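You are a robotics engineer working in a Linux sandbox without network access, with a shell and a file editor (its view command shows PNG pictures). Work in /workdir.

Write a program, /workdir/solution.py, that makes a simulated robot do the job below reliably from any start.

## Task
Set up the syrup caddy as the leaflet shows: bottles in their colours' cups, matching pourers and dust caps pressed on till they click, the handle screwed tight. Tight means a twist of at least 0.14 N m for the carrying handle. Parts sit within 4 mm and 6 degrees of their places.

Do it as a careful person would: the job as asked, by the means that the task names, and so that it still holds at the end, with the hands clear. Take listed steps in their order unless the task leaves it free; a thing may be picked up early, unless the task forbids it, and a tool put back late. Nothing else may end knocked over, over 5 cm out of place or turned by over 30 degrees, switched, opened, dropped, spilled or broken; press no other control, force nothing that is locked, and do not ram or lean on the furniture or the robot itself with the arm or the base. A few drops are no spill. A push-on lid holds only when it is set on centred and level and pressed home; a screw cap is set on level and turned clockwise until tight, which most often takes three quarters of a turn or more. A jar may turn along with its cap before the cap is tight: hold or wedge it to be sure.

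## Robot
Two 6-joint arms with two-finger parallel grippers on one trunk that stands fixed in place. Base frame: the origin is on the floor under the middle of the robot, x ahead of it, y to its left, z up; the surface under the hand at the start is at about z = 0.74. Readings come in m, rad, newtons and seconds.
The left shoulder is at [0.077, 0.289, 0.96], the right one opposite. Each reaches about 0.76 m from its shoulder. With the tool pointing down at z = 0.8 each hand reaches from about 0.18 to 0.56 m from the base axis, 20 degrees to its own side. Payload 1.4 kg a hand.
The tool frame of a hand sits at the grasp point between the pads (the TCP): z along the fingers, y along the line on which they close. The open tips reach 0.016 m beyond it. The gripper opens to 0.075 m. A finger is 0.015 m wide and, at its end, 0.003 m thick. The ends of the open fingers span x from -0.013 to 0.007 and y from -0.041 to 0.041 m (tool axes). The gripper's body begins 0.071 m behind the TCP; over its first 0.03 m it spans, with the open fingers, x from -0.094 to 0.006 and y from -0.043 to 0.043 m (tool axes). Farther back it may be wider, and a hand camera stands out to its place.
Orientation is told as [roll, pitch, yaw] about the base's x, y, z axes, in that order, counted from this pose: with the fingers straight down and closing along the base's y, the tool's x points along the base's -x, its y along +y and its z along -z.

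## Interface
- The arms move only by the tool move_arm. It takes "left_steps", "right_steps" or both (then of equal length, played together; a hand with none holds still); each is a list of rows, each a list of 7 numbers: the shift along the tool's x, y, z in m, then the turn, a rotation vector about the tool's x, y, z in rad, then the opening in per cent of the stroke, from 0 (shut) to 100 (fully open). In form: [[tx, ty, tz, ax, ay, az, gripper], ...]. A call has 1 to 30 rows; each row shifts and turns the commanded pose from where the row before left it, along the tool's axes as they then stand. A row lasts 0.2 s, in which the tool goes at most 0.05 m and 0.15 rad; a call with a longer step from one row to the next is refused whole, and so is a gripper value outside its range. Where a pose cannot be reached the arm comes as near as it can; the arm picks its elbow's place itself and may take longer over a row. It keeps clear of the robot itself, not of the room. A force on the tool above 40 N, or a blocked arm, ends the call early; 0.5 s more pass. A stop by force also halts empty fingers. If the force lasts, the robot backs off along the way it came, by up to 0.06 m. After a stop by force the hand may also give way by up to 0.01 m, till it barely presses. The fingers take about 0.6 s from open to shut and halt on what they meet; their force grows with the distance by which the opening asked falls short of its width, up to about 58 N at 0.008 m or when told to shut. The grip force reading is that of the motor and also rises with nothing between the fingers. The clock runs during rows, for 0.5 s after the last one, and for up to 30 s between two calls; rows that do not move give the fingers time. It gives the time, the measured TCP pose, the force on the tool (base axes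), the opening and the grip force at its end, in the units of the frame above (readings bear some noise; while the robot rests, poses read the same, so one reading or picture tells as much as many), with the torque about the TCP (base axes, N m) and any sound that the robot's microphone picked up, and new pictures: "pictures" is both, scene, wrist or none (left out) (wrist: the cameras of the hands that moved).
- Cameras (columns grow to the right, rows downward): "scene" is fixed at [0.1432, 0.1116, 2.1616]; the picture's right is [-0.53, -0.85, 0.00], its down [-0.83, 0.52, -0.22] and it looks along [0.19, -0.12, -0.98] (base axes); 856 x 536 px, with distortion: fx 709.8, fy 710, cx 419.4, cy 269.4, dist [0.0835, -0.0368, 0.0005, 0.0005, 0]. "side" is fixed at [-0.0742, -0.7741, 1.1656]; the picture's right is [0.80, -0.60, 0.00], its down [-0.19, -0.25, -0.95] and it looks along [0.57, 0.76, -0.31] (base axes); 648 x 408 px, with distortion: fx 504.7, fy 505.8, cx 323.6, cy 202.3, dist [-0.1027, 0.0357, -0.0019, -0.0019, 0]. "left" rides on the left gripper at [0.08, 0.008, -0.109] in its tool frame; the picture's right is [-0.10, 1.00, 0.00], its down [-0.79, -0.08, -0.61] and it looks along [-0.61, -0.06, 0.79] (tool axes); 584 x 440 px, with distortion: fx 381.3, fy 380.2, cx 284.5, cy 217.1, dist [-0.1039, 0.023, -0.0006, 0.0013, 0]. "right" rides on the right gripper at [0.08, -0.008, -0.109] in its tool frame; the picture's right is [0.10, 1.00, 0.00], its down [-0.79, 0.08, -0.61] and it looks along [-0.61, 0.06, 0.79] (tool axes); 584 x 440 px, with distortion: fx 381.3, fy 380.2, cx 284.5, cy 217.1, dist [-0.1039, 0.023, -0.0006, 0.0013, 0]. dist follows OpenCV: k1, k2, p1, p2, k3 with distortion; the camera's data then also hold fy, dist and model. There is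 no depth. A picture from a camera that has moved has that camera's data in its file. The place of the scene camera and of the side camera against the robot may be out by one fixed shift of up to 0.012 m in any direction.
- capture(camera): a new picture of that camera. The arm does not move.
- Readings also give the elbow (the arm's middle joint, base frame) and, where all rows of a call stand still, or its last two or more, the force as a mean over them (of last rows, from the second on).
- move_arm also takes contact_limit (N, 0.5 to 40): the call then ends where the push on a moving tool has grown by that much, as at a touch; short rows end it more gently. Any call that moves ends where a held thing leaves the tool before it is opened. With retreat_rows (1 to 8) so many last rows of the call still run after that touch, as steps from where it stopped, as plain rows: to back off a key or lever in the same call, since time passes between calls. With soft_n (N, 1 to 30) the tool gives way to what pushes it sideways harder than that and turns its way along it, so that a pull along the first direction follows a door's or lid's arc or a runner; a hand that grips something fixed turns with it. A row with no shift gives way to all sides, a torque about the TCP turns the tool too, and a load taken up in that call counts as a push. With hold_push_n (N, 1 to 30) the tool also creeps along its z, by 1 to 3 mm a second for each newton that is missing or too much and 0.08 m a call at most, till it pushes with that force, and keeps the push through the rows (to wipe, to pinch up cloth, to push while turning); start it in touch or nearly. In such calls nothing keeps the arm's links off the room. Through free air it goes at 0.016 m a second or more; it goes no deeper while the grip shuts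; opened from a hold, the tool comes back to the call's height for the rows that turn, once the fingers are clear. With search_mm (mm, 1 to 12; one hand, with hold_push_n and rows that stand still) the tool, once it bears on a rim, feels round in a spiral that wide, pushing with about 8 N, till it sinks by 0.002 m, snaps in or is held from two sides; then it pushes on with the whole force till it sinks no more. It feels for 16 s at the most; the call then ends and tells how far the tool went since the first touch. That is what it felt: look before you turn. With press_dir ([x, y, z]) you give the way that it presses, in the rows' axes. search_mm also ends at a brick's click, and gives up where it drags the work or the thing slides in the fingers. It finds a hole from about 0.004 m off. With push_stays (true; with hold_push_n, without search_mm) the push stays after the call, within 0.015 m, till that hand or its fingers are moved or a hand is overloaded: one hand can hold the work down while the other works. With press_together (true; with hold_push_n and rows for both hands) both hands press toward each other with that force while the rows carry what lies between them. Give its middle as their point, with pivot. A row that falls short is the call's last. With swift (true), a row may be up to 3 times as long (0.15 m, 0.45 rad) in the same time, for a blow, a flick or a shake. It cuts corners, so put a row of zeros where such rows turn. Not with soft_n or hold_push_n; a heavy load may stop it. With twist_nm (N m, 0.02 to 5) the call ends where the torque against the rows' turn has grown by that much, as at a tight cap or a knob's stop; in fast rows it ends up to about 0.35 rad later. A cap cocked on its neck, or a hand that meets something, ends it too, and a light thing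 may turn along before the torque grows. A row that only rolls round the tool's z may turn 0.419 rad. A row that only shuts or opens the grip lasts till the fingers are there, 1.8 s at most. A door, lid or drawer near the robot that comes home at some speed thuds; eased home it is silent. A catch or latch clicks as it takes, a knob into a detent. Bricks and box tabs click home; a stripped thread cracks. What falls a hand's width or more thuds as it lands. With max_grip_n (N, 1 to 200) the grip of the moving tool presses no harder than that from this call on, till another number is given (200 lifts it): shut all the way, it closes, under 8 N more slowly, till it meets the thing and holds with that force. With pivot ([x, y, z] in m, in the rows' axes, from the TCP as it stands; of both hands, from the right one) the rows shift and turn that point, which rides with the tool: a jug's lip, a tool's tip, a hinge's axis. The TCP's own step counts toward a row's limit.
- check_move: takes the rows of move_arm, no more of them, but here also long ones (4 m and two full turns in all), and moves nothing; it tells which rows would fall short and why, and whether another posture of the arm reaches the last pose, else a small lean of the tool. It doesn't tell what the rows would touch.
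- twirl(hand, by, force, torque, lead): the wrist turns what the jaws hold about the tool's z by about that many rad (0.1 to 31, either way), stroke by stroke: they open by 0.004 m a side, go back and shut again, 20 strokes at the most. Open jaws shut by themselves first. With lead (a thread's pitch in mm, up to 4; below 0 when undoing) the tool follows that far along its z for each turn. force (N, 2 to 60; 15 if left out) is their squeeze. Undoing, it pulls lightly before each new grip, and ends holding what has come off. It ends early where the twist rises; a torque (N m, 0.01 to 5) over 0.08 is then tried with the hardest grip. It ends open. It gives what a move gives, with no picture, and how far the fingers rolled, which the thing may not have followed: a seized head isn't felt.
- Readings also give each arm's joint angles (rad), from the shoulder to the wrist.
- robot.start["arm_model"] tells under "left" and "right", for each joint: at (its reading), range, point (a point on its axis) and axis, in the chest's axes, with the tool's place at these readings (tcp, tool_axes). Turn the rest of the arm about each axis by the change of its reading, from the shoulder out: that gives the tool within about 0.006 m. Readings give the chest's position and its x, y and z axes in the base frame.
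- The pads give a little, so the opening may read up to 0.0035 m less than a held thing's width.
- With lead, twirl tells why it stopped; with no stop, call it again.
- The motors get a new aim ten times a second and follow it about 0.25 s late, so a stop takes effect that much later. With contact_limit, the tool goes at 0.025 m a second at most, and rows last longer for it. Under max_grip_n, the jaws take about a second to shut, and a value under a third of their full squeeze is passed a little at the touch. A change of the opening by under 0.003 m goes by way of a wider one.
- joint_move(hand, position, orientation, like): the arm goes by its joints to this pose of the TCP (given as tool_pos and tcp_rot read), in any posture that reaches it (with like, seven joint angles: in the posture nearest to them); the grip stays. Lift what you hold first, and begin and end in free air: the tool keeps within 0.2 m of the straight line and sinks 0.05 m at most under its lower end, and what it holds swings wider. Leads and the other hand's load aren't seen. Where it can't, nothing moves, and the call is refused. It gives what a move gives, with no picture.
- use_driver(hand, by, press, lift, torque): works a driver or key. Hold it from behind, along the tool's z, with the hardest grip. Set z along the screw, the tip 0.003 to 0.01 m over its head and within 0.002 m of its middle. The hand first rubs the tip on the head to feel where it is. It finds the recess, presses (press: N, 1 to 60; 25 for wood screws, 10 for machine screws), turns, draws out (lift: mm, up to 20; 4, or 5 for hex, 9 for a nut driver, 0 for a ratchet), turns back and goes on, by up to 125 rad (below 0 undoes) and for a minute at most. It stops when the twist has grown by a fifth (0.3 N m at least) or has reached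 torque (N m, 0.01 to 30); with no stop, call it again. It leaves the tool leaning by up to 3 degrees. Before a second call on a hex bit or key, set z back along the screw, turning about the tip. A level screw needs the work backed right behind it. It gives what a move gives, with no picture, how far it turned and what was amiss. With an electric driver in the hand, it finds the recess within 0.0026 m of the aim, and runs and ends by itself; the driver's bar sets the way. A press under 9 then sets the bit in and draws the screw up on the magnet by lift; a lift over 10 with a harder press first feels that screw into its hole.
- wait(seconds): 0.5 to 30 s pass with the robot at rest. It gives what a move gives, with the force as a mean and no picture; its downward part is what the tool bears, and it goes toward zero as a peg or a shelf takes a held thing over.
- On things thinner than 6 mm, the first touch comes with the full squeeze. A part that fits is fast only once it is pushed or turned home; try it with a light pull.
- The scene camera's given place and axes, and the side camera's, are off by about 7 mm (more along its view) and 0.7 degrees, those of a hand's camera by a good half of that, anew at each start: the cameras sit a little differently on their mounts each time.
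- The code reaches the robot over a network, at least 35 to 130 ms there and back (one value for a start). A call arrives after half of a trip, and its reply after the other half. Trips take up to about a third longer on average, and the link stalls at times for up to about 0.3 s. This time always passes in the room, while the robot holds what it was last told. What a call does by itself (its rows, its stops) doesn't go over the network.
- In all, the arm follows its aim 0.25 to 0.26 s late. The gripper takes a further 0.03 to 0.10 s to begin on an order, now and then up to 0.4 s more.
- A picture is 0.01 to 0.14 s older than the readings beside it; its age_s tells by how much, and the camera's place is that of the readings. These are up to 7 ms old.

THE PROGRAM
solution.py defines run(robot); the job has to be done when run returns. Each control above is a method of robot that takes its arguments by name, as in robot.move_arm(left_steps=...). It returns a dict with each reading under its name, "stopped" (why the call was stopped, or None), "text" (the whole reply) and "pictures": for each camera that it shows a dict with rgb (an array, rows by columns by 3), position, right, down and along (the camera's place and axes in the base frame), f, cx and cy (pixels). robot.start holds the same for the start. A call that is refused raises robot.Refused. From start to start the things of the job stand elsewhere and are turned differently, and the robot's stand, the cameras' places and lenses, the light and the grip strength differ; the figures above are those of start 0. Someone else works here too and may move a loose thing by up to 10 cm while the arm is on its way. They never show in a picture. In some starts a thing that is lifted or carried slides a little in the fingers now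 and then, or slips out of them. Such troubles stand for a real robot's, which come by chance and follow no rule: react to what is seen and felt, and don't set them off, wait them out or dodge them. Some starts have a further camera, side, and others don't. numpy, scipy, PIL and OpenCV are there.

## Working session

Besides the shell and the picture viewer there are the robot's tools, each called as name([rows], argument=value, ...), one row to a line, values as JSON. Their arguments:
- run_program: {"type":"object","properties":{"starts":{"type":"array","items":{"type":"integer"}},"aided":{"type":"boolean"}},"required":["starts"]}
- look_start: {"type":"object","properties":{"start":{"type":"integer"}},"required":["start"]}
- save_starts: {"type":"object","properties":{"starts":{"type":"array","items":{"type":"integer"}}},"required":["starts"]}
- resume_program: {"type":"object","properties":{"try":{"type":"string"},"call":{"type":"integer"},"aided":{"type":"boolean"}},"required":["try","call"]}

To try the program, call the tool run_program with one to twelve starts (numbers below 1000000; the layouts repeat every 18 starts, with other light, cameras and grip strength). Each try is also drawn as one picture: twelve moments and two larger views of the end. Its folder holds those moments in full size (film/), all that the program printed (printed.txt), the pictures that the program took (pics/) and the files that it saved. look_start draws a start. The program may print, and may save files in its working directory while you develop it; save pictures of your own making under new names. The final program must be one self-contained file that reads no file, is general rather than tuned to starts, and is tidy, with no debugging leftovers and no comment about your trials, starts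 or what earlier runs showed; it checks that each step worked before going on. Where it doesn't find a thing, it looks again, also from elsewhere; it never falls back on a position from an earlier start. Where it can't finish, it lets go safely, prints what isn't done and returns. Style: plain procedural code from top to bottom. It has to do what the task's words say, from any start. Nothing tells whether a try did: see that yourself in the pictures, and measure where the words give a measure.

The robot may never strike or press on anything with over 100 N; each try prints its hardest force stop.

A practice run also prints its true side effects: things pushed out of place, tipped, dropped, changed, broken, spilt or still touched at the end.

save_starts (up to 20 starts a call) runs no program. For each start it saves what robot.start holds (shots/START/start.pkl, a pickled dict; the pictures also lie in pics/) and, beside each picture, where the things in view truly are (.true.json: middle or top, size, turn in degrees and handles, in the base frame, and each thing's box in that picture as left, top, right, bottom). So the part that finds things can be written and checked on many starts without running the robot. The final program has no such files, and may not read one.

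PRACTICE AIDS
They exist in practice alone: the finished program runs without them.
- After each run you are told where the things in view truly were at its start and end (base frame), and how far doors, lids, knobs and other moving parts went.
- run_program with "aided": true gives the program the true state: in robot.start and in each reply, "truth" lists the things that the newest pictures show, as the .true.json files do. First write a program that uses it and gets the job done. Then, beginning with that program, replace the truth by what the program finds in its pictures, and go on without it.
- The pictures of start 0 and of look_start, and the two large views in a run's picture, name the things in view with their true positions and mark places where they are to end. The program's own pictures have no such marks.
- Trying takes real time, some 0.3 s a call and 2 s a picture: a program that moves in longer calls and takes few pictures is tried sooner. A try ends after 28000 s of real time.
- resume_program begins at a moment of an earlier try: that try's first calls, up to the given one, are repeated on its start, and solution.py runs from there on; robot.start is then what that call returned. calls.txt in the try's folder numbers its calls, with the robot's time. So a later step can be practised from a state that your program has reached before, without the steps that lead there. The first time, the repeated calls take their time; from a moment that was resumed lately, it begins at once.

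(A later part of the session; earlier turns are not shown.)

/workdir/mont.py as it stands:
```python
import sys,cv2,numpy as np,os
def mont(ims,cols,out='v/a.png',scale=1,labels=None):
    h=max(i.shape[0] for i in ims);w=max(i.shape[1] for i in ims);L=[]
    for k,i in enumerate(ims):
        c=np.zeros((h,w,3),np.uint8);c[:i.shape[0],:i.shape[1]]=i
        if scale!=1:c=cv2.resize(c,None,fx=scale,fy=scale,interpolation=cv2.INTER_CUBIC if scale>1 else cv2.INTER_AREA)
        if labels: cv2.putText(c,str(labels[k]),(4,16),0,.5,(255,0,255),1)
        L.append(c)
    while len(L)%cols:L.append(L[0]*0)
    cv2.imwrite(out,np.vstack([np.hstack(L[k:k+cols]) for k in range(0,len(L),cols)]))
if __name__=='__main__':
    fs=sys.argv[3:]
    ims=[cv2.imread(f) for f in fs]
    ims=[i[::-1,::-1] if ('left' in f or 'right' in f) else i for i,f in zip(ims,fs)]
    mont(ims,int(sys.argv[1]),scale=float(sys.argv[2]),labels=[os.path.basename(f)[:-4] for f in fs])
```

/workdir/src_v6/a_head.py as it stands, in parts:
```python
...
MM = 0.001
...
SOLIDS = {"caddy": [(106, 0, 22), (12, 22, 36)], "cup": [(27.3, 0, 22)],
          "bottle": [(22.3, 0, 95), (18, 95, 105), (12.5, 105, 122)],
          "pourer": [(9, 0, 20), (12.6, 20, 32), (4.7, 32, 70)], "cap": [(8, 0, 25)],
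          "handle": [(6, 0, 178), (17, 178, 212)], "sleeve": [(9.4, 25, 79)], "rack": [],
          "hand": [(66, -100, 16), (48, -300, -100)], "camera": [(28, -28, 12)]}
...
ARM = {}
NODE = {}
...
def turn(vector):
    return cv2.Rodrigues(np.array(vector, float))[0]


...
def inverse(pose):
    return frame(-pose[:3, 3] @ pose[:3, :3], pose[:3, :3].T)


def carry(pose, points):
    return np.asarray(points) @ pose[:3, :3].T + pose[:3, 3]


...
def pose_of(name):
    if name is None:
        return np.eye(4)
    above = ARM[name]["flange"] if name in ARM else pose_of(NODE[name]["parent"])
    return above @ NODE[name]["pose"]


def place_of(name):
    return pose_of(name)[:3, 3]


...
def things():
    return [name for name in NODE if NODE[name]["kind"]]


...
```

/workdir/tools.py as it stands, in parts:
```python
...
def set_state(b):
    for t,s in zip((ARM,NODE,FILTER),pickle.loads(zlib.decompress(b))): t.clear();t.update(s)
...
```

```bash
cd /workdir && sed -n 300,600p src/b_vision.py; cat exp8.py; cat dr.sh
```

```text
        NODE[name]["pose"] = held @ frame(-slide * UP)
        edges = outlines(view, [name])
        weights = (unit(edges["rate"][:, :3]) @ pose_of(name)[:3, 2]) ** 2 * np.isin(edges["paint"], COLOURS + ["knob"])
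        misses, found = find_edges(view, edges, 5) if weights.any() else (0, 0)
        scores.append(np.sum(weights * found / (1 + (misses / 2) ** 2)) / (weights.sum() + 2) - 3 * abs(slide))
    note("   slide", round(slides[np.argmax(scores)] * 1e3, 1), "".join(str(int(np.clip(x * 10, 0, 9))) for x in scores))  # dbg
    NODE[name]["pose"] = held @ frame(-slides[np.argmax(scores)] * (max(scores) > 0.2) * UP)


def match_rod(view, empty=None):
    """Refines the filter with the two edges of the handle's rod. Tells whether they were clear.

    A view from the same place without the rod, if given, takes the background out.
    """
    pose, eye = pose_of("handle"), place_of(view["camera"])
    heights = np.arange(15, 170, 3) * MM
    axis, aside = carry(pose, np.outer(heights, UP)), unit(np.cross(pose[:3, 3] - eye, pose[:3, 2]))
    step, radius = 0.2 * MM, SHAPES["handle"][0][3][0] * MM
    shown = np.all([in_sight(view, axis + side * (radius + MM) * aside, "handle") for side in (-1, 1)], 0)
    if shown.sum() < 12:
        return False
    heights, axis = heights[shown], axis[shown]
    behind = 0 if empty is None else empty["rgb"] * np.median(view["rgb"] / (empty["rgb"] + 1e-3))
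    strip = sample(view["rgb"] - behind, project(view, axis[:, None] + np.arange(-200, 201)[:, None] * step * aside))
    change = np.linalg.norm(gaussian_filter1d(gaussian_filter1d(strip, 2, axis=1, order=1), 0.7, axis=0), axis=2)
    change = change / (change + 6)
    ends = np.stack(np.meshgrid(np.arange(-130, 131), np.arange(-90, 91)), -1).reshape(-1, 2)
    share = (heights - heights[0]) / np.ptp(heights)
    middles = 200 + ends @ [1 - share, share]

    def along(image, side):
        return image[np.arange(len(axis)), (middles + side * radius / step).round().astype(int)].mean(1)

    score = np.sqrt(along(change, -1) * along(change, 1))
    if empty is not None:
        new = cv2.erode(np.linalg.norm(strip, axis=2), np.ones((1, 9)))
        score *= 2 * along(cv2.blur(new / (new + 30), (50, 1)), 0)
    best = np.argmax(score)
    rival = score[abs((ends - ends[best]).mean(1)) * step > 2.5 * MM].max()
    note("rod", view["camera"], (ends[best] * step * 1e3).round(1), (heights[[0, -1]] * 1e3).round(), round(score[best], 2), round(rival, 2))  # dbg
    if score[best] < 1.15 * rival + 0.02:
        return False
    moves = motion_of("handle") - motion_of(view["camera"])
    tell([np.r_[aside, np.cross(point, aside)] @ moves for point in axis[[0, -1]]], ends[best] * step, 0.25 * MM)
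    return True


def match_fingertips(views, hand):
    """Finds where a hand's camera sits from the fingertips, which stay dark in views of changing backgrounds."""
    pose, view, lightest = pose_of(hand), views[-1], np.max([view["rgb"] for view in views], (0, 3))
    tips = carry(pose, [(FINGERTIP + [0, ARM[hand]["opening"] / 2, 0]) * [1, side, 1] for side in (-1, 1)])
    expected, seen = project(view, tips), []
    for pixel, ahead in zip(expected, unit(pixel_rates(view, tips) @ pose[:3, 2])):
        left, top = (pixel - 35).astype(int)
        patch = cv2.resize(lightest[top:top + 70, left:left + 70], None, fx=4, fy=4, interpolation=cv2.INTER_CUBIC)
        dark, light = np.percentile(patch, [2, 60])
        count, labels, stats, _ = cv2.connectedComponentsWithStats((patch < (dark + light) / 2).astype(np.uint8))
        if count < 2 or dark > 0.65 * light:
            return
        finger = (np.argwhere(labels == 1 + np.argmax(stats[1:, 4]))[:, ::-1] + 0.5) / 4 - 0.5 + [left, top]
        seen.append(finger[finger @ ahead > (finger @ ahead).max() - 3].mean(0))
    span, wanted = seen[1] - seen[0], expected[1] - expected[0]
    if unit(span) @ unit(wanted) < np.cos(1.5 * DEG) or abs(np.linalg.norm(span) / np.linalg.norm(wanted) - 1) > 0.14:
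        return
    done = np.zeros(len(FILTER["cov"]))
    for _ in range(3):
        pull = pixel_rates(view, tips).reshape(4, 3)
        rates = np.hstack([pull, np.cross(tips.repeat(2, 0), pull)]) @ (motion_of(hand) - motion_of(view["camera"]))
        misses = (seen - project(view, tips)).ravel()
        done, cov = weigh_in(rates.T @ rates / 0.6 ** 2, rates.T @ misses / 0.6 ** 2, done)
        tips, pose = carry(pose_of(hand) @ inverse(pose), tips), pose_of(hand)
    FILTER["cov"] = cov
    note("tips True")  # dbg


# ---------------------------------------------------------------- searching the table

GRID_STEP = 3 * MM
GRID = np.stack(np.meshgrid(np.arange(0.2, 0.86, GRID_STEP), np.arange(-0.68, 0.68, GRID_STEP), TABLE,
                            indexing="ij"), -1)[:, :, 0]
# What shows of a part from above: its paint, and a ring's radius and height in mm.
MARKS = {"cup": ("own", 25, 18), "bottle": ("own syrup", 15, 75), "pourer": ("own", 11, 28), "cap": ("own", 5, 16)}


def plan_view(view, paints, height):
    """Where on the grid over the table any of some paints shows at a height."""
    pixels = project(view, GRID + height * UP)
    return cv2.blur(np.max([sample(paint_map(view, paint), pixels) for paint in paints], 0), (2, 2), anchor=(0, 0))


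def find_pattern(layers, yaws, allowed=1):
    """The pose on the table at which layers of (plan view, weight, points) score best, and that score."""
    best = (-np.inf, None)
    for yaw in yaws:
        score = np.zeros(GRID.shape[:2], np.float32)
        for plan, weight, points in layers:
            padded = np.pad(plan * np.float32(weight / len(points)), 70)
            for row, column, _ in (np.array(points) @ turn(yaw * UP).T / GRID_STEP + 70).astype(int):
                score += padded[row:row + score.shape[0], column:column + score.shape[1]]
        score = score * allowed
        cell = np.unravel_index(np.argmax(score), score.shape)
        if score[cell] > best[0]:
            best = (score[cell], frame(GRID[cell], turn(yaw * UP)))
    return best[1], best[0]


def circle(radius, count, middle=(0, 0, 0)):
    return [middle + radius * heading(2 * np.pi * k / count) for k in range(count)]


def tell_colours(view, rings):
    """Gives each of five rings of points its own colour, and how plain the least plain one was."""
    pixels = project(view, np.array(rings))
    scores = np.array([sample(paint_map(view, colour), pixels).mean(1) for colour in COLOURS]).T
    places, colours = linear_sum_assignment(-scores)
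    return [COLOURS[k] for k in colours], scores[places, colours].min()


def find_caddy(view):
    cups = circle(CUP_CIRCLE, 5)
    rings = [circle(25 * MM, 10, cup) for cup in cups]
    coloured = plan_view(view, COLOURS, 40 * MM)
    pose, score = find_pattern([(coloured, 1, np.vstack(rings)), (coloured, -0.5, circle(15 * MM, 5)),
                                (plan_view(view, ["wood"], 22 * MM), 0.5, circle(-85 * MM, 5))],
                               np.arange(0, 72, 3) * DEG)
    colours, plain = tell_colours(view, [carry(raised(pose, 40 * MM), ring) for ring in rings])
    note("caddy", round(score, 2), colours, round(plain, 2))  # dbg
    if score < 0.8 or plain < 0.3:
        return False
    add_node("caddy", None, pose, spread_of(15, 0, 0, 4), "caddy")
    for cup, colour in zip(cups, colours):
        add_node(colour + " cup", "caddy", frame(cup + 22 * MM * UP), spread_of(), "cup", colour)
    return True


def rack_slot(kind, column):
    return np.array([(column - 2.5) * RACK_PITCH, RACK_ROWS.get(kind, RACK_ROWS["pourer"]), RACK_HEIGHTS[kind]])


def rack_layers(view):
    """The rack as a pattern: wood inside of its rim and none outside."""
    def rim(margin):
        long, wide, _ = RACK_SIZE / 2 + margin
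        return ([[x, side * wide, 0] for x in np.linspace(-0.14, 0.14, 6) for side in (-1, 1)]
                + [[side * long, y, 0] for y in (-0.03, 0, 0.03) for side in (-1, 1)])

    wood = plan_view(view, ["wood"], RACK_SIZE[2])
    return [(wood, 1, rim(-8 * MM)), (wood, -1, rim(12 * MM))]


def find_rack(view):
    slots = [rack_slot(kind, column) for kind in RACK_ROWS for column in range(5)]
    layers = [(plan_view(view, COLOURS, 40 * MM), 1, slots)] + rack_layers(view)
    pose, score = find_pattern(layers, np.arange(0, 360, 2) * DEG)
    rows = {}
    for kind, radius, height in (("pourer", 11 * MM, 38 * MM), ("cap", 5 * MM, 46 * MM)):
        rings = [circle(radius, 12, rack_slot(kind, column)) for column in range(5)]
        rows[kind] = tell_colours(view, carry(raised(pose, height - RACK_HEIGHTS[kind]), rings))
    note("rack", round(score, 2), rows)  # dbg
    if score < 0.9 or min(plain for _, plain in rows.values()) < 0.04:
        return False
    add_node("rack", None, pose, spread_of(15, 0, 0, 3), "rack")
    for kind, (colours, _) in rows.items():
        for column, colour in enumerate(colours):
            add_node(f"{colour} {kind}", "rack", frame(rack_slot(kind, column)), spread_of(0.7, 0, 0.2), kind, colour)
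    add_node("sleeve", "rack", frame(rack_slot("sleeve", 5.09)), spread_of(1), "sleeve")
    add_node("handle", "sleeve", np.eye(4), spread_of(0.5, 0.5, 1), "handle")
    return True


def find_bottle(view, colour):
    allowed = np.linalg.norm(GRID - place_of("caddy"), axis=2) > CADDY_RADIUS + 10 * MM
    top, foot = plan_view(view, [colour + " syrup"], 80 * MM), plan_view(view, [colour + " syrup"], 18 * MM)
    pose, score = find_pattern([(top, 1, circle(13 * MM, 8) + circle(5 * MM, 4)), (foot, 0.25, circle(10 * MM, 6)),
                                (top, -1, circle(36 * MM, 12))], [0], allowed)
    note("bottle", colour, round(score, 2), pose[:2, 3].round(3))  # dbg
    if score > 0.6:
        add_node(colour + " bottle", None, pose, spread_of(12), "bottle", colour)
    return score > 0.6


def find_again(view, bearer):
    """Looks for the caddy or the rack near its last place, by the parts that are on it now."""
    last, layers = pose_of(bearer), []
    marked = [name for name in riders(bearer) if NODE[name]["kind"] in MARKS]
    for name in marked:
        paint, radius, height = MARKS[NODE[name]["kind"]]
        middle = carry(inverse(last) @ pose_of(name), height * MM * UP)
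        layers.append((plan_view(view, [paint.replace("own", NODE[name]["colour"])], middle[2]),
                       1 / max(5, len(marked)), circle(radius * MM, 8, middle)))
    if bearer == "rack":
        layers += rack_layers(view)
    yaws = np.arctan2(last[1, 0], last[0, 0]) + np.arange(-60, 61, 2) * DEG
    pose, score = find_pattern(layers, yaws, np.linalg.norm(GRID - last[:3, 3], axis=2) < 0.25)
    note("again", bearer, round(score, 2), (gap(last, pose) * 1e3).round())  # dbg
    if score > 0.33:
        add_node(bearer, None, pose, spread_of(8, 0, 0, 3))
    return score > 0.33


def find(view, name):
    if name.endswith("bottle"):
        return "caddy" in NODE and find_bottle(view, name.split()[0])
    if name in NODE:
        return find_again(view, name)
    return find_caddy(view) if name == "caddy" else find_rack(view)


# ---------------------------------------------------------------- searching for a part that fell

# The middle of each part's colour along its axis, and how high that axis is when the part lies, in mm.
LYING = {"bottle": (48, 22.3), "pourer": (25, 12.6), "cap": (12, 7.9)}


def floor_under(place):
    """What a part would fall onto at a place (None is the table), and the height of its top."""
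    if all(abs(carry(inverse(pose_of("rack")), place))[:2] < RACK_SIZE[:2] / 2):
        return "rack", TABLE + RACK_SIZE[2]
    if np.linalg.norm((place - place_of("caddy"))[:2]) < CADDY_RADIUS:
        return "caddy", TABLE + 22 * MM
    return None, TABLE


def on_floor(place):
    return frame(np.r_[place[:2], floor_under(place)[1]])


def patches(view, name, near):
    """Where a part's colour shows with no other part to account for it, the nearest to a place first."""
    colour, grid = NODE[name]["colour"], GRID + 20 * MM * UP
    shown = paint_map(view, MARKS[NODE[name]["kind"]][0].replace("own", colour)) * open_sight(view)
    for other in things():
        if other != name and NODE[other]["colour"] == colour:
            corners = project(view, carry(pose_of(other), skin(other) * [1.3, 1.3, 1.1]))
            cv2.fillConvexPoly(shown, cv2.convexHull(corners.round().astype(np.int32)), 0)
    width = round(2 * LYING[NODE[name]["kind"]][1] * MM / GRID_STEP) | 1
    plan = (sample(shown, project(view, grid)) > 0.6).astype(np.uint8)
    plan = cv2.morphologyEx(cv2.medianBlur(plan, 3), cv2.MORPH_CLOSE, np.ones((width, width)))
    _, _, stats, middles = cv2.connectedComponentsWithStats(plan)
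    places = [grid[0, 0] + GRID_STEP * np.array([row, column, 0])
              for (column, row), area in zip(middles[1:], stats[1:, 4]) if 0.15 < area / width ** 2 < 8]
    return sorted(places, key=lambda place: np.linalg.norm(place - near))


def resting_poses(view, name, patch):
    """Ways in which a part could stand, lie or lean so that its colour shows at a patch, each as parent and pose."""
    middle, eye = frame(-LYING[NODE[name]["kind"]][0] * MM * UP), place_of(view["camera"])
    turns = [(0, 0)] + [(yaw, 90) for yaw in range(0, 360, 15)]
    turns += [(yaw, slant) for yaw in range(0, 360, 30) for slant in (35, 67, 113)]
    for yaw, slant in np.array(turns) * DEG:
        pose = frame(axes=turn(yaw * UP) @ turn([0, slant, 0])) @ middle
        for parent in (None, "rack", "caddy"):
            height = floor_under(place_of(parent))[1] - lowest(name, pose)[2]
            rested = frame(eye + (patch - eye) * (height - eye[2]) / (patch[2] - eye[2])) @ pose
            if parent in [floor_under(place)[0] for place in (lowest(name, rested), grip_point(name, rested))]:
                yield parent, inverse(pose_of(parent)) @ rested


def lay_on(view, name, parent, pose):
    """Fits one part alone to a view, from a first guess. Gives the share of its outline found, its parent and pose."""
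    NODE[name].update(parent=parent, pose=pose)
    middle = frame(carry(pose_of(name), LYING[NODE[name]["kind"]][0] * MM * UP))
    ways = adjoint(middle) * spread_of(8, 1, 6, 12)
    for reach in (24, 14, 9, 6, 4, 2.5, 2.5):
        edges = outlines(view, [name])
        if edges["coloured"].sum() < 10:
            return 0, parent, pose
        misses, found = find_edges(view, edges, reach)
        rates, weights = edges["rate"] @ ways, found / (reach ** 2 + 9 * misses ** 2)
        if reach > 20:
            misses, weights = edges["normal"] @ find_shift(view, edges, edges["coloured"], reach), 0.02
        step = np.linalg.solve(rates.T * weights @ rates + np.eye(6), rates.T * weights @ misses)
        step = adjoint(inverse(pose_of(name))) @ ways @ step
        NODE[name]["pose"] = NODE[name]["pose"] @ frame(step[:3], turn(step[3:]))
    return np.sum(found / (1 + misses ** 2)) / (len(found) + 10), parent, NODE[name]["pose"]


def find_resting(view, name, near):
    """Gives a fallen part the pose that fits a view best: back where it came from, on its seat or near a place."""
    guesses = [NODE[name]["home"], (base_of(name), frame((SEATS[NODE[name]["kind"]][1] + 2) * MM * UP))]
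    for patch in patches(view, name, near)[:1]:
        guesses += resting_poses(view, name, patch)
    fits = [lay_on(view, name, *guess) for guess in guesses]
    note("resting", name, " ".join("%.0f" % (fit[0] * 100) for fit in fits))  # dbg
    add_node(name, *max(fits, key=lambda fit: fit[0])[1:], spread_of(2, 2, 5))
_travel = travel
_DROP = {"todo": set(), "arm": None}


def travel(robot, hand, goal):
    held = riders(hand)
    if held and held[0] in _DROP["todo"] and np.linalg.norm(goal[:3, 3] - place_of(hand)) > 0.1:
        _DROP["todo"].discard(held[0]); _DROP["arm"] = hand
    return _travel(robot, hand, goal)


def arm_drops(robot, rng):
    mv = robot.move_arm

    def move_arm(**kw):
        hand = _DROP["arm"]
        if hand:
            _DROP["arm"] = None
            rows = kw[hand + "_steps"]; k = int(len(rows) * rng.uniform(0.15, 0.7))
            rows = [list(r) for r in rows[:k + 5]]
            if hand == "left":
                w = (ARM[hand]["aim"][:3, :3].T @ heading(rng.uniform(0, 7)) * 0.13).tolist()
                rows = rows[:k] + [[0, 0, -0.004] + w + [0] for _ in range(3)] + [[0] * 7 for _ in range(6)]; k += 5
            for r in rows[k:k + (9 if hand == "left" else 2)]: r[6] = min(100, 100 * ARM[hand]["opening"] / STROKE + 25)
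            if hand == "left": rows += [[0, 0, -0.025, 0, 0, 0, rows[k][6]]] * 2 + [[0] * 7] * 3
            out = dict(mv(**{hand + "_steps": rows})); out["stopped"] = "DROPPED " + riders(hand)[0]
            return out
        return mv(**kw)
    robot.move_arm = move_arm


def experiment(robot):
    rng = np.random.default_rng(int(abs(robot.start["left_tool_pos"][1]) * 1e4))
    arm_drops(robot, rng)
    begin(robot.start)
    persist(robot, survey)
    for hand in HANDS: persist(robot, calibrate, hand)
    persist(robot, bring_caddy)
    _DROP["todo"] = {f"{c} {k}" for k, n in (("pourer", 3), ("cap", 3)) for c in rng.permutation(COLOURS)[:n]}
    for i in range(5):
        _DROP["todo"] -= {c + " bottle" for c in COLOURS}
        if i in (1, 4): _DROP["todo"] |= {c + " bottle" for c in COLOURS}
        try: persist(robot, fit_next_bottle)
        except Trouble: give_up(robot, [n for n in things() if NODE[n].get("fallen")])
    order = sorted(COLOURS, key=lambda colour: -np.linalg.norm(place_of(colour + " cup") - ARM["right"]["points"][0]))
    for kind in ("pourer", "cap"):
        for c in order:
            name = f"{c} {kind}"
            if is_done(base_of(name)) and (name in _DROP["todo"] or kind == "pourer"):
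                try: persist(robot, fit, name)
                except Trouble: give_up(robot, [name])


def persist(robot, step, *details):
    checkpoint(f"{step.__name__} {details}")
    for attempt in range(4):
        try:
            if attempt: recover(robot)
            return step(robot, *details)
        except (Trouble, robot.Refused) as trouble:
            note("TROUBLE", trouble); checkpoint("trouble")
    raise Trouble("too many")


def give_up(robot, names):
    note("GIVE UP", names)
    for n in names: NODE[n]["fallen"] = False
    for hand in HANDS:
        for n in riders(hand):
            park(robot, hand); set_grip(robot, hand, STROKE); add_node(n, "rack", frame([0, 1, 0]), spread_of(1))
    for n in names:
        if NODE[n]["parent"] is None: attach(n, "scene camera")
for d in runs/$1_start*; do echo "== $d"; grep -a "TROUBLE\|GIVE UP\|lay out\|awkward\|Error" $d/notes.txt | sed 's/TROUBLE the \(left\|right\) arm stopped: //;s/np.float64//;s/array//;s/\.,//g;s/  */ /g;s/[()]//g' | cut -c1-90 | tr '\n' '|'; echo; done
```

```bash
cd /workdir && bash dr.sh 028; cat tools.py; cat calls.py; cat src/z_dev.py
```

```text
== runs/028_start1
95 TROUBLE the rows must be a list of 1 to 30 entries|97 out of reach|242 DROPPED purple bottle|256 awkward purple bottle 4.0, 72, 15, [-1 1 0 0 0 0.]|316 DROPPED blue pourer|337 TROUBLE can't find the blue pourer|355 TROUBLE can't find the blue pourer|373 TROUBLE can't find the blue pourer|373 GIVE UP ['blue pourer']|437 DROPPED yellow pourer|570 DROPPED green pourer|585 awkward green pourer 3.7, 0, 18, [-4 0 0 -1 0 0.]|596 lay out [ 0.33 -0.26 0.765] 45|615 stopped in row 7 right hand: the arm was blocked forearm on something outside; the com|635 stopped in row 6 right hand: the arm was blocked forearm on something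 outside; the com|655 stopped in row 7 right hand: the arm was blocked forearm on something outside; the com|655 GIVE UP ['green pourer']|672 DROPPED yellow cap|705 TROUBLE there is no room to set the yellow cap down|715 TROUBLE there is no room to set the yellow cap down|724 TROUBLE there is no room to set the yellow cap down|724 GIVE UP ['yellow cap']|
== runs/028_start13
104 DROPPED blue bottle|118 awkward blue bottle 3.9, 303, 16, [-1 -2 0 -1 0 0.]|266 DROPPED red bottle|280 awkward red bottle 3.9, 33, 15, [-2 0 0 -3 0 0.]|451 DROPPED yellow pourer|466 awkward yellow pourer 3.8, 185, 21, [-0 -1 0 -3 0 0.]|480 lay out [ 0.36 -0.34 0.763] 30|485 TROUBLE out of the right arm's reach|576 DROPPED red pourer|658 DROPPED green pourer|673 awkward green pourer -0.7, 14, 32, [-1 6 0 12 0 0.]|686 lay out [ 0.33 -0.26 0.764] -15|767 DROPPED purple cap|860 DROPPED red cap|942 DROPPED green cap|957 awkward green cap -0.7, 259, 36, [-3 4 0 5 0 0.]|969 lay out [ 0.33 -0.18 0.76] -105|993 TROUBLE something holds the right hand off|1017 TROUBLE something holds the right hand off|1042 TROUBLE something holds the right hand off|1042 GIVE UP ['green cap']|
== runs/028_start23
106 DROPPED blue bottle|110 out of reach|122 awkward blue bottle 4.0, 19, 15, [ 0 1 0 -3 0 0.]|283 DROPPED red bottle|297 awkward red bottle 4.0, 252, 15, [ 1 -0 0 -2 0 0.]|403 DROPPED purple pourer|430 TROUBLE something holds the right hand off|455 TROUBLE something holds the right hand off|546 DROPPED yellow pourer|627 DROPPED red pourer|642 awkward red pourer 3.9, 181, 9, [ 1 -0 0 2 0 0.]|654 lay out [ 0.36 -0.26 0.763] -105|785 DROPPED blue cap|867 DROPPED purple cap|951 DROPPED green cap|966 awkward green cap 1.1, 174, -12, [ 2 -1 0 -1 0 0.]|977 lay out [ 0.33 -0.26 0.759] -45|
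== runs/028_start5
101 DROPPED blue bottle|115 awkward blue bottle 4.0, 299, 15, [ 0 1 0 -1 0 0.]|265 DROPPED red bottle|279 awkward red bottle 4.0, 178, 15, [ 0 -1 0 1 0 0.]|279 awkward red bottle 4.0, 182, 16, [ 0 -0 0 -0 0 0.]|290 lay out [0.33 0.4 0.774] -30|460 DROPPED purple pourer|475 awkward purple pourer -1.5, 1, 27, [ 6 -3 0 -7 0 0.]|491 lay out [ 0.33 -0.34 0.761] 30|578 DROPPED yellow pourer|593 awkward yellow pourer -1.6, 189, 31, [ 7 -7 0 -0 0 0.]|605 lay out [ 0.33 -0.26 0.759] -120|610 TROUBLE out of the right arm's reach|630 stopped in row 6 right hand: the arm was blocked forearm on something outside; the com|650 stopped in row 7 right hand: the arm was blocked forearm on something outside; the com|650 GIVE UP ['yellow pourer']|660 TROUBLE something holds the right hand off|732 DROPPED green pourer|747 awkward green pourer 2.6, 194, 2, [-2 -2 0 -6 0 0.]|758 lay out [ 0.36 -0.4 0.776] -60|770 awkward green pourer 3.9, -2, 13, [-0 -1 0 -0 0 0.]|782 lay out [ 0.33 -0.4 0.764] 15|866 DROPPED blue cap|887 TROUBLE can't find the blue cap|905 TROUBLE can't find the blue cap|923 TROUBLE can't find the blue cap|923 GIVE UP ['blue cap']|940 DROPPED red cap|942 TROUBLE out of the right arm's reach|
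== runs/028_start8
106 DROPPED blue bottle|120 awkward blue bottle 3.9, 0, 13, [-0 -1 0 -4 0 0.]|120 awkward blue bottle 3.9, 0, 20, [-0 -2 0 -3 0 0.]|132 lay out [0.33 0.4 0.774] 15|335 DROPPED red bottle|349 awkward red bottle 4.0, 260, 15, [-1 -0 0 1 0 0.]|409 DROPPED blue pourer|424 awkward blue pourer 3.1, 178, 16, [ 3 -5 0 -1 0 0.]|433 TROUBLE the blue pourer is not where it was|460 stopped in row 1 right hand: the force on the tool passed its limit at 40 N the readin|475 awkward blue pourer -0.4, 166, 12, [-5 5 0 -2 0 0.]|487 lay out [ 0.33 -0.4 0.764] 30|572 DROPPED purple pourer|710 DROPPED red pourer|725 awkward red pourer None|725 TROUBLE there is no room to grip the red pourer where it fell|737 awkward red pourer None|737 TROUBLE there is no room to grip the red pourer where it fell|749 awkward red pourer None|749 TROUBLE there is no room to grip the red pourer where it fell|749 GIVE UP ['red pourer']|820 DROPPED blue cap|835 awkward blue cap 2.7, 270, 5, [0 1 0 1 0 0.]|835 TROUBLE the right hand has no free way|847 awkward blue cap 2.6, 288, -1, [3 3 0 7 0 0.]|858 TROUBLE something holds the right hand off|871 awkward blue cap 2.3, 273, 1, [0 2 0 1 0 0.]|882 TROUBLE something holds the right hand off|882 GIVE UP ['blue cap']|900 DROPPED purple cap|982 DROPPED yellow cap|
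import pickle,time,sys,glob,copy,os
exec(''.join(open(f).read() for f in sorted(glob.glob('/workdir/src/[a-y]_*.py'))))
from kin import truth
from vis import loadlog
from mont import mont
np.set_printoptions(suppress=True,linewidth=220)
def tname(n): return {'caddy':'syrup caddy base'}.get(n,n.replace('bottle','syrup bottle').replace('cap','dust cap'))
def overlay(v,k=2,flip=True,mask=True):
    im=cv2.resize(np.clip(v['rgb'][...,::-1],0,255).astype(np.uint8),None,fx=k,fy=k,interpolation=cv2.INTER_CUBIC)
    e=outlines(v)
    if len(e['owner']):
      m,f=find_edges(v,e,2.5)
      for u,ok in zip(e['pixel'],f&(abs(m)<1.5)): cv2.circle(im,(int((u[0]+.5)*k*16-8),int((u[1]+.5)*k*16-8)),14,(255,255,0) if ok else (255,0,255),-1,cv2.LINE_AA,4)
    if mask:
      c,_=cv2.findContours(cv2.resize(open_sight(v),None,fx=k,fy=k,interpolation=0).astype(np.uint8),cv2.RETR_LIST,cv2.CHAIN_APPROX_NONE);cv2.drawContours(im,c,-1,(0,140,255),1)
    return im[::-1,::-1].copy() if flip and v['camera']!='scene camera' else im
def side_view(v,name,r,h0,h1,k=6,prof=True):
    T=pose_of(name);d=T[:3,3]-place_of(v['camera']);s=unit(np.cross(d,T[:3,2]))
    x,h=np.meshgrid(np.arange(-r,r,1/k),np.arange(h1,h0,-1/k));im=np.clip(cv2.remap(v['rgb'],*project(v,T[:3,3]+x[...,None]*MM*s+h[...,None]*MM*T[:3,2]).astype(np.float32).transpose(2,0,1),cv2.INTER_CUBIC)[...,::-1],0,255).astype(np.uint8).copy()
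    for hh in range(int(np.ceil(h0/10)*10),h1,10): cv2.line(im,(0,int((h1-hh)*k)),(12,int((h1-hh)*k)),(0,0,255));cv2.putText(im,str(hh),(13,int((h1-hh)*k)+4),0,.4,(0,0,255))
    if prof:
      for p in SHAPES[NODE[name]['kind']]:
        cv2.polylines(im,[np.array([[(r+a)*k,(h1-b)*k] for a,b,_ in p]).astype(np.int32)],False,(255,0,255))
    return im
def init_truth(i):
    T=truth(i);b=T['syrup caddy base']
    add_node('caddy',None,frame(b['centre'][:2]+[TABLE],turn(UP*(b['yaw']-90)*DEG)),spread_of(.3,0,0,.3),'caddy')
    for cup,c in zip(circle(CUP_CIRCLE,5),COLOURS): add_node(c+' cup','caddy',frame(cup+22*MM*UP),spread_of(),'cup',c)
    for c in COLOURS:
        if c+' syrup bottle' in T: add_node(c+' bottle',None,frame(T[c+' syrup bottle']['centre'][:2]+[TABLE]),spread_of(.3),'bottle',c)
    o={'pourer':'yellow blue red purple green'.split(),'cap':'blue green purple yellow red'.split()}
    P=np.array([T[f'{c} pourer']['centre'] for c in o['pourer']]);d=P[4]-P[0];R=turn(UP*np.arctan2(d[1],d[0]));p=P.mean(0)-R@rack_slot('pourer',2);p[2]=TABLE
    add_node('rack',None,frame(p,R),spread_of(.2,0,0,.15),'rack')
    for k in o:
        for j,c in enumerate(o[k]): add_node(f'{c} {k}','rack',frame(rack_slot(k,j)),spread_of(.1),k,c)
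    add_node("sleeve", "rack", frame(rack_slot("sleeve", 5.08)), spread_of(1), "sleeve");add_node("handle", "sleeve", np.eye(4), spread_of(0.5, 0.5, 1), "handle")
def shape_index():
    ix={};n=0
    for k,ps in SHAPES.items():
        for j,p in enumerate(ps): ix[k,j]=n;n+=2*len(p)
    return ix,n+1
def shape_rows(v,sup,reach=3,campri=(1e-3,4e-3)):
    ix,N=shape_index();e=outlines(v)
    if not len(e['owner']): return np.zeros((N,N)),np.zeros(N)
    m,f=find_edges(v,e,reach);names=[n for n in set(e['owner']) if sup.get(n,0)>.3 or n in('handle','sleeve')]
    A=np.zeros((len(m),N+6+2*len(names)));w=f/(1+(m/.7)**2)*np.isin(e['owner'],names)
    A[:,N:N+6]=e['rate']@adjoint(pose_of(v['camera']))*np.repeat(campri,3)
    for q,n in enumerate(names):
        I=np.flatnonzero(e['owner']==n);T=pose_of(n);X=carry(inverse(T),e['point'][I]);g=e['rate'][I,:3]@T[:3,:3];k=NODE[n]['kind']
        rh=np.c_[np.hypot(X[:,0],X[:,1]),X[:,2]]/MM;gr=np.c_[(g[:,:2]*unit(X[:,:2])).sum(1),g[:,2]]*MM;got=np.zeros(len(I),bool)
        if k=='cup': A[I,N-1]=g[:,:2]@unit(NODE[n]['pose'][:2,3])*MM
        elif k!='caddy': A[I,N+6+2*q:N+8+2*q]=g[:,:2]*.2*MM
        for j,p in enumerate(SHAPES[k]):
            C=np.array([a[:2] for a in p],float)
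            for s in range(len(C)-1):
                d=C[s+1]-C[s];t=np.clip((rh-C[s])@d/(d@d),0,1);on=(np.linalg.norm(C[s]+t[:,None]*d-rh,axis=1)<1e-3)&~got;got|=on;o=ix[k,j]+2*s
                A[I[on],o:o+2]=gr[on]*(1-t[on,None]);A[I[on],o+2:o+4]=gr[on]*t[on,None]
    H=A.T@(A*w[:,None]);b=A.T@(w*m);K=np.linalg.inv(H[N:,N:]+np.eye(len(H)-N))
    return H[:N,:N]-H[:N,N:]@K@H[N:,:N],b[:N]-H[:N,N:]@K@b[N:]
def shape_update(H,b,sig=.3,skip=()):
    global CUP_CIRCLE
    ix,N=shape_index();P=np.ones(N)/sig**2;P[-1]=1e8;d=np.linalg.solve(H+np.diag(P),b)
    for (k,j),o in ix.items():
        if k not in skip: SHAPES[k][j]=[(round(float(r+d[o+2*i]*(r>0)),2),round(float(h+d[o+2*i+1]),2),p) for i,(r,h,p) in enumerate(SHAPES[k][j])]
    P[-1]=1;print('cup circle',np.linalg.solve(H+np.diag(P),b)[-1])
def show_shapes():
    for k,ps in SHAPES.items():
        for p in ps: print(k,[a[:2] for a in p])
def colour_stats(v,sup,CS):
    e=outlines(v)
    if not len(e['owner']): return
    hsv=sample(v['hsv'],(e['pixel']-3*e['normal'])[None])[0]
    for n in set(e['owner']):
        I=(e['owner']==n)&e['coloured']
        if sup.get(n,0)>.3 and I.any(): CS.setdefault((str(e['paint'][I][0]),NODE[n]['kind']),[]).append(hsv[I])
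def show_colours(CS):
    for k in sorted(CS):
        a=np.vstack(CS[k]);a[:,0]=(a[:,0]+40)%360-40;print(k,len(a),'h',np.percentile(a[:,0],[3,15,50,85,97]).round(0),'s',np.percentile(a[:,1],[3,15,50,85,97]).round(2),'v',np.percentile(a[:,2],[3,50,97]).round())
import zlib
def load(d):
    L=loadlog(d if '/' in d else 'runs/'+d)
    return {e['n']:e for e in L}
def set_state(b):
    for t,s in zip((ARM,NODE,FILTER),pickle.loads(zlib.decompress(b))): t.clear();t.update(s)
def view_at(e,state=True):
    if state: set_state(e['state'])
    if 'left_tool_pos' in e['out']: take_readings(e['out'])
    c,p=next(iter(e['out']['pictures'].items()));return make_view(c,{**p,'rgb':cv2.imdecode(p['rgb'],1)})
def note(*a): print(*a)
def vs_truth(*a): pass
def checkpoint(*a): pass
def sups(sup): return " ".join(f"{n[0] if ' ' in n else ''}{n.split()[-1][:3].capitalize()}{min(9, int(x * 10))}" for n, x in sorted(sup.items(), key=lambda p: p[0].split()[::-1]))
exec(open('/workdir/tools.py').read())
L=load(sys.argv[1]);h=sys.argv[4] if len(sys.argv)>4 else 'right'
for n in range(int(sys.argv[2]),int(sys.argv[3])+1):
    e=L[n];o=e['out']
    if e['name']=='move_arm':
        rd=frame(o[h+'_tool_pos'],Rotation.from_euler('xyz',o[h+'_tcp_rot']).as_matrix()@TOOL_DOWN)
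        print(n,next(iter(e['kw']))[0],len(next(iter(e['kw'].values()))),o[h+'_tool_pos'],o[h+'_tcp_rot'],'lag',(gap(rd,e['aim'][h])*1e3).round(),o[h+'_ft_force'],o[h+'_torque'],o[h+'_opening'],[l for l in o['text'].split('\n') if 'heard' in l])


# ---------------------------------------------------------------- dev tail
import pickle as _pk, zlib as _zl, time as _tm, traceback as _tb, os as _os
np.set_printoptions(suppress=True, linewidth=220)
_D = {"n": 0, "truth": {}, "txt": None, "log": None, "pic": None}


def note(*a):
    if _D["txt"]:
        print(_D["n"], *a, file=_D["txt"], flush=True)


def _tname(n):
    return {'caddy': 'syrup caddy base'}.get(n, n.replace('bottle', 'syrup bottle').replace('cap', 'dust cap'))


def _state():
    return _zl.compress(_pk.dumps((ARM, NODE, FILTER)), 1)


def checkpoint(tag):
    note("CHECKPOINT", tag)
    open(f"cp_{_D['n']}.bin", "wb").write(_state())


def restore(path):
    for t, s in zip((ARM, NODE, FILTER), _pk.loads(_zl.decompress(open(path, "rb").read()))):
        t.clear(); t.update(s)
    _D["n"] = int(path.split("_")[-1][:-4])


def vs_truth(*names):
    out = []
    for n in names:
        t = _D["truth"].get(_tname(n))
        if t and n in NODE:
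            mid = {"caddy": 22, "bottle": 61, "pourer": 35, "cap": 12.4}[NODE[n]["kind"]]
            out.append(f"{n} true {(np.array(t['centre']) * 1e3).astype(int)} tilt {t['tilt']} est-true {((carry(pose_of(n), [0, 0, mid * MM]) - t['centre']) * 1e3).round(1)} est tilt {tilt(pose_of(n)) / DEG:.1f}")
    note("   TRUTH", " | ".join(out))


class _Log:
    def __init__(s, robot):
        s.r, s.start, s.Refused = robot, robot.start, robot.Refused
        _D["txt"], _D["log"] = open("notes.txt", "w"), open("log.pkl", "wb")
        _pk.dump(dict(n=0, name="start", out=robot.start), _D["log"])

    def __getattr__(s, name):
        fn = getattr(s.r, name)

        def g(**kw):
            out = fn(**kw)
            _D["n"] += 1
            o = dict(out)
            o["pictures"] = {c: {**p, "rgb": cv2.imencode(".png", p["rgb"])[1]} for c, p in out.get("pictures", {}).items()}
            if out.get("pictures"):
                _D["truth"] = {t["name"]: t for t in out.get("truth") or []}
            _pk.dump(dict(n=_D["n"], name=name, kw=kw, out=o, aim={h: ARM[h].get("aim") for h in ARM},
                          state=_state() if out.get("pictures") else None), _D["log"])
            _D["log"].flush()
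            extra = [l for l in out["text"].split("\n") if any(w in l.lower() for w in ("click", "thud", "crack", "sound", "heard", "stopped", "short"))]
            if extra or out.get("stopped"):
                note("   !!", out.get("stopped"), extra)
            return out
        return g


_match = match


def match(view, *a, **k):
    t = _tm.process_time()
    sup = _match(view, *a, **k)
    note("   look", view["camera"][:5], "%.1fs" % (_tm.process_time() - t), " ".join(f"{n[0] if ' ' in n else ''}{n.split()[-1][:3].capitalize()}{min(9, int(x * 10))}" for n, x in sorted(sup.items(), key=lambda p: p[0].split()[::-1])))
    return sup


_run = globals().get("run")


def run(robot):
    robot = _Log(robot)
    t = _tm.time()
    try:
        globals().get("experiment", _run)(robot)
    except Exception:
        note(_tb.format_exc())
        print(_tb.format_exc()[-120:])
    note("END real %.0f s cpu %.0f s" % (_tm.time() - t, _tm.process_time()))
```

```bash
cd /workdir && cat > t40.py <<'EOF'
exec(open('/workdir/tools.py').read())
for run,n,name in (('028_start1',615,'green pourer'),('028_start1',635,'green pourer'),('028_start5',630,'yellow pourer'),('028_start5',650,'yellow pourer')):
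    set_state(open(f'runs/{run}/cp_{n}.bin','rb').read())
    T=pose_of('right');B=inverse(T)
    print(run,n,'tool',T[:3,3].round(3),'z',T[:3,2].round(2),'left',place_of('left').round(3),'joints',ARM['right']['joints'].round(2))
    arm=ARM['right'];axes, origin, points = np.eye(3), np.zeros(3), []
    for point, line, angle in zip(arm["points"], arm["lines"], arm['joints']+arm['offsets'] - arm["at"]):
        points.append(axes @ point + origin);axes = axes @ turn(line * angle);origin = points[-1] - axes @ point
    print(' joints pts',np.round(points,3).tolist());print(' in tool',(carry(B,points)*1e3).round().tolist())
    for k in things():
        if NODE[k]['kind'] in('bottle','pourer','handle') :
            top=carry(pose_of(k),[0,0,SOLIDS[NODE[k]['kind']][-1][2]*MM]);print('   ',k,top.round(3),(carry(B,top)*1e3).round())
EOF
python3 t40.py; ls runs/028_start1 | head -5; ls runs/028_start1/pics | tail -3
```

```text
028_start1 615 tool [ 0.377 -0.22   0.789] z [ 0.14 -0.42 -0.9 ] left [0.249 0.418 1.03 ] joints [ 0.56  0.66  1.91  0.64  2.02 -0.79]
 joints pts [[0.06, -0.3, 0.919], [0.077, -0.289, 0.96], [0.214, -0.203, 1.169], [0.367, -0.107, 0.993], [0.393, -0.091, 0.915], [0.365, -0.127, 0.888]]
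 in tool [[187.0, 269.0, -128.0], [190.0, 245.0, -167.0], [166.0, 79.0, -371.0], [-20.0, -20.0, -233.0], [-71.0, -26.0, -166.0], [-43.0, 2.0, -130.0]]
    yellow pourer [ 0.477 -0.028  0.934] [-136. -103. -197.]
    blue pourer [0.456 0.009 0.832] [-205.  -56. -124.]
    red pourer [0.352 0.004 0.935] [-140.   22. -229.]
    purple pourer [0.394 0.072 0.934] [-209.  -10. -251.]
    green pourer [ 0.326 -0.236  0.75 ] [ 9. 55. 34.]
    handle [ 0.457 -0.414  0.957] [ 223. -138.  -58.]
    red bottle [0.352 0.004 0.885] [-159.   32. -184.]
    green bottle [ 0.403 -0.058  0.885] [-114.  -25. -151.]
    yellow bottle [ 0.477 -0.028  0.885] [-156.  -93. -153.]
    blue bottle [0.472 0.053 0.884] [-228.  -78. -187.]
    purple bottle [0.394 0.072 0.885] [-229.    0. -206.]
028_start1 635 tool [ 0.37  -0.213  0.792] z [ 0.14 -0.42 -0.9 ] left [0.249 0.418 1.03 ] joints [ 0.59  0.65  1.9   0.66  2.01 -0.77]
 joints pts [[0.06, -0.3, 0.919], [0.077, -0.289, 0.96], [0.21, -0.2, 1.17], [0.362, -0.098, 0.997], [0.387, -0.082, 0.918], [0.359, -0.119, 0.892]]
 in tool [[188.0, 265.0, -120.0], [191.0, 242.0, -159.0], [167.0, 80.0, -367.0], [-22.0, -20.0, -232.0], [-72.0, -26.0, -165.0], [-44.0, 2.0, -130.0]]
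    yellow pourer [ 0.477 -0.028  0.934] [-132. -111. -190.]
    blue pourer [0.456 0.008 0.832] [-200.  -65. -117.]
    red pourer [0.352 0.005 0.935] [-137.   15. -221.]
    purple pourer [0.394 0.072 0.934] [-206.  -18. -243.]
    green pourer [ 0.327 -0.239  0.75 ] [16. 48. 43.]
    handle [ 0.457 -0.414  0.957] [ 229. -142.  -52.]
    red bottle [0.352 0.005 0.885] [-156.   25. -176.]
    green bottle [ 0.403 -0.057  0.885] [-110.  -32. -144.]
    yellow bottle [ 0.477 -0.028  0.885] [-151. -100. -146.]
    blue bottle [0.472 0.053 0.884] [-223.  -86. -180.]
    purple bottle [0.394 0.072 0.885] [-225.   -8. -199.]
028_start5 630 tool [ 0.369 -0.225  0.787] z [ 0.17 -0.42 -0.89] left [0.249 0.419 1.031] joints [ 0.54  0.64  1.99  0.68  2.04 -0.85]
 joints pts [[0.06, -0.3, 0.919], [0.077, -0.289, 0.96], [0.207, -0.206, 1.174], [0.353, -0.112, 0.991], [0.38, -0.095, 0.914], [0.353, -0.131, 0.886]]
 in tool [[167.0, 268.0, -138.0], [171.0, 244.0, -176.0], [161.0, 77.0, -380.0], [-18.0, -21.0, -232.0], [-69.0, -29.0, -166.0], [-43.0, 0.0, -131.0]]
    yellow pourer [ 0.324 -0.244  0.75 ] [10. 50. 33.]
    blue pourer [0.465 0.045 0.934] [-200. -107. -229.]
    red pourer [ 0.531 -0.263  0.82 ] [  24. -168.   13.]
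    purple pourer [0.393 0.077 0.935] [-217.  -35. -254.]
    green pourer [ 0.518 -0.366  0.82 ] [ 119. -162.   54.]
    handle [ 0.512 -0.423  0.957] [ 226. -190.  -45.]
    red bottle [0.339 0.018 0.885] [-176.   25. -194.]
    green bottle [ 0.378 -0.05   0.885] [-120.  -18. -159.]
    yellow bottle [ 0.457 -0.036  0.885] [-145.  -94. -152.]
    blue bottle [0.465 0.045 0.884] [-220.  -96. -185.]
    purple bottle [0.393 0.076 0.885] [-237.  -24. -210.]
028_start5 650 tool [ 0.369 -0.223  0.787] z [ 0.16 -0.42 -0.89] left [0.249 0.419 1.031] joints [ 0.54  0.64  1.98  0.69  2.04 -0.86]
 joints pts [[0.06, -0.3, 0.919], [0.077, -0.289, 0.96], [0.207, -0.205, 1.173], [0.353, -0.11, 0.991], [0.38, -0.093, 0.914], [0.353, -0.129, 0.886]]
 in tool [[165.0, 270.0, -136.0], [170.0, 246.0, -175.0], [161.0, 79.0, -379.0], [-19.0, -20.0, -232.0], [-69.0, -30.0, -166.0], [-44.0, 1.0, -131.0]]
    yellow pourer [ 0.325 -0.245  0.75 ] [11. 50. 35.]
    blue pourer [0.465 0.045 0.934] [-198. -108. -228.]
    red pourer [ 0.531 -0.263  0.82 ] [  27. -168.   14.]
    purple pourer [0.393 0.076 0.935] [-216.  -36. -253.]
    green pourer [ 0.518 -0.366  0.82 ] [ 122. -161.   55.]
    handle [ 0.512 -0.423  0.957] [ 229. -187.  -44.]
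    red bottle [0.339 0.018 0.885] [-175.   23. -193.]
    green bottle [ 0.379 -0.051  0.885] [-119.  -20. -158.]
    yellow bottle [ 0.457 -0.036  0.885] [-143.  -95. -151.]
    blue bottle [0.464 0.046 0.884] [-218.  -98. -184.]
    purple bottle [0.393 0.076 0.885] [-236.  -26. -209.]
calls.txt
cp_0.bin
cp_12.bin
cp_132.bin
cp_178.bin
768_right.png
772_scene.json
772_scene.png
```

```bash
cd /workdir && python3 calls.py 028_start13 982 993; echo; python3 calls.py 028_start23 420 430; echo; python3 calls.py 028_start8 850 858; echo;  python3 calls.py 028_start8 452 460
```

```text
982 r 11 [0.3635, -0.2063, 0.8303] [0.064, 0.511, -1.152] lag [-2.  1.  0.  1.  6. -1.] [-1.6, 1.0, 0.7] [0.01, -0.03, 0.01] 0.0339 []
985 r 10 [0.3576, -0.192, 0.7955] [0.059, 0.513, -1.155] lag [-2.  1. -0.  3.  2.  1.] [-0.1, -0.6, 0.6] [0.0, -0.05, 0.02] 0.0339 []
988 r 11 [0.3537, -0.1821, 0.76] [0.056, 0.515, -1.154] lag [-2.  1. -1.  4. -1. -1.] [0.0, -2.1, 3.9] [-0.02, 0.05, 0.05] 0.0338 []
991 r 2 [0.353, -0.1817, 0.7602] [0.068, 0.517, -1.15] lag [-5.  1. -3.  0. 10.  1.] [3.2, -5.7, 8.5] [-0.2, 0.08, 0.18] 0.0337 []
992 r 2 [0.3524, -0.1812, 0.7595] [0.067, 0.518, -1.153] lag [-8.  2. -4. -1. 19.  5.] [5.1, -10.1, 12.8] [-0.24, 0.16, 0.23] 0.0337 []
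993 r 2 [0.3519, -0.1809, 0.7592] [0.065, 0.52, -1.153] lag [-11.   2.  -5.  -4.  25.   8.] [4.7, -11.4, 15.2] [-0.27, 0.2, 0.25] 0.034 []

422 r 10 [0.4345, -0.293, 0.8204] [-0.03, 0.052, -0.25] lag [-0. -0. -0. 13. -5. -6.] [-1.7, -1.0, 0.3] [-0.04, 0.02, -0.01] 0.032 []
425 r 11 [0.4341, -0.293, 0.7836] [-0.03, 0.052, -0.25] lag [ 0. -0. -3. 13. -5. -6.] [0.1, -0.1, 3.8] [-0.07, -0.09, 0.04] 0.032 []
428 r 2 [0.4337, -0.2935, 0.7826] [-0.025, 0.056, -0.253] lag [ 1. -0. -6. 15. -9. -7.] [-2.1, 0.3, 9.6] [-0.29, -0.23, -0.01] 0.032 []
429 r 2 [0.4335, -0.2938, 0.7822] [-0.019, 0.059, -0.257] lag [  2.  -0.  -9.  12. -14.  -5.] [-1.0, 3.0, 16.5] [-0.58, -0.46, 0.01] 0.0319 []
430 r 2 [0.4335, -0.2936, 0.7815] [-0.019, 0.061, -0.255] lag [  3.  -1. -12.   9. -20.  -6.] [-2.1, 1.6, 20.1] [-0.62, -0.59, 0.02] 0.032 []

851 r 11 [0.5006, -0.0983, 0.8041] [-0.15, 0.021, -1.414] lag [ 2.  2. -0. 10. -7. -5.] [-2.6, -0.4, 0.0] [0.03, -0.01, 0.0] 0.034 []
854 r 11 [0.4976, -0.0954, 0.7712] [-0.148, 0.044, -1.417] lag [  3.  -1.  -7. -13.  -8.  -2.] [0.4, -0.5, 8.5] [-0.12, -0.04, 0.02] 0.0338 []
857 r 3 [0.4978, -0.0943, 0.7688] [-0.154, 0.045, -1.417] lag [  5.  -2. -12. -25. -15.  -0.] [-1.4, -0.9, 14.6] [-0.33, -0.08, 0.0] 0.0338 []
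858 r 3 [0.4979, -0.0929, 0.7667] [-0.164, 0.042, -1.416] lag [  7.  -4. -15. -33. -30.  -1.] [-2.0, -1.1, 18.0] [-0.37, -0.14, -0.01] 0.0338 []

453 r 11 [0.5328, -0.2144, 0.7995] [-0.018, 0.628, -1.887] lag [-1. -1. -7. -9. 10.  1.] [-1.3, 0.5, 2.4] [-0.04, 0.02, 0.05] 0.032 []
456 r 3 [0.5319, -0.2145, 0.7905] [-0.025, 0.621, -1.895] lag [ -2.  -1.  -5. -10.   8.   4.] [0.3, 0.6, 0.8] [0.01, 0.04, 0.05] 0.032 []
457 r 2 [0.5318, -0.2151, 0.7885] [-0.023, 0.616, -1.894] lag [-2. -1. -4. -7.  8.  6.] [-0.9, 0.4, -0.2] [0.01, -0.01, 0.01] 0.032 []
458 r 2 [0.5317, -0.2155, 0.7888] [-0.024, 0.616, -1.895] lag [-3. -1. -3. -5.  8.  9.] [0.1, -0.2, -0.1] [0.06, -0.01, 0.0] 0.032 []
459 r 2 [0.5315, -0.2156, 0.7892] [-0.017, 0.616, -1.886] lag [-3. -0. -3. -2. 12.  6.] [1.7, 0.0, 0.2] [0.02, -0.01, -0.04] 0.032 []
460 r 2 [0.5298, -0.2106, 0.8028] [0.002, 0.67, -1.84] lag [ -1.  -5. -16. -49.  42. -28.] [-1.5, -0.6, 1.9] [-0.12, 0.02, 0.02] 0.006 []
```

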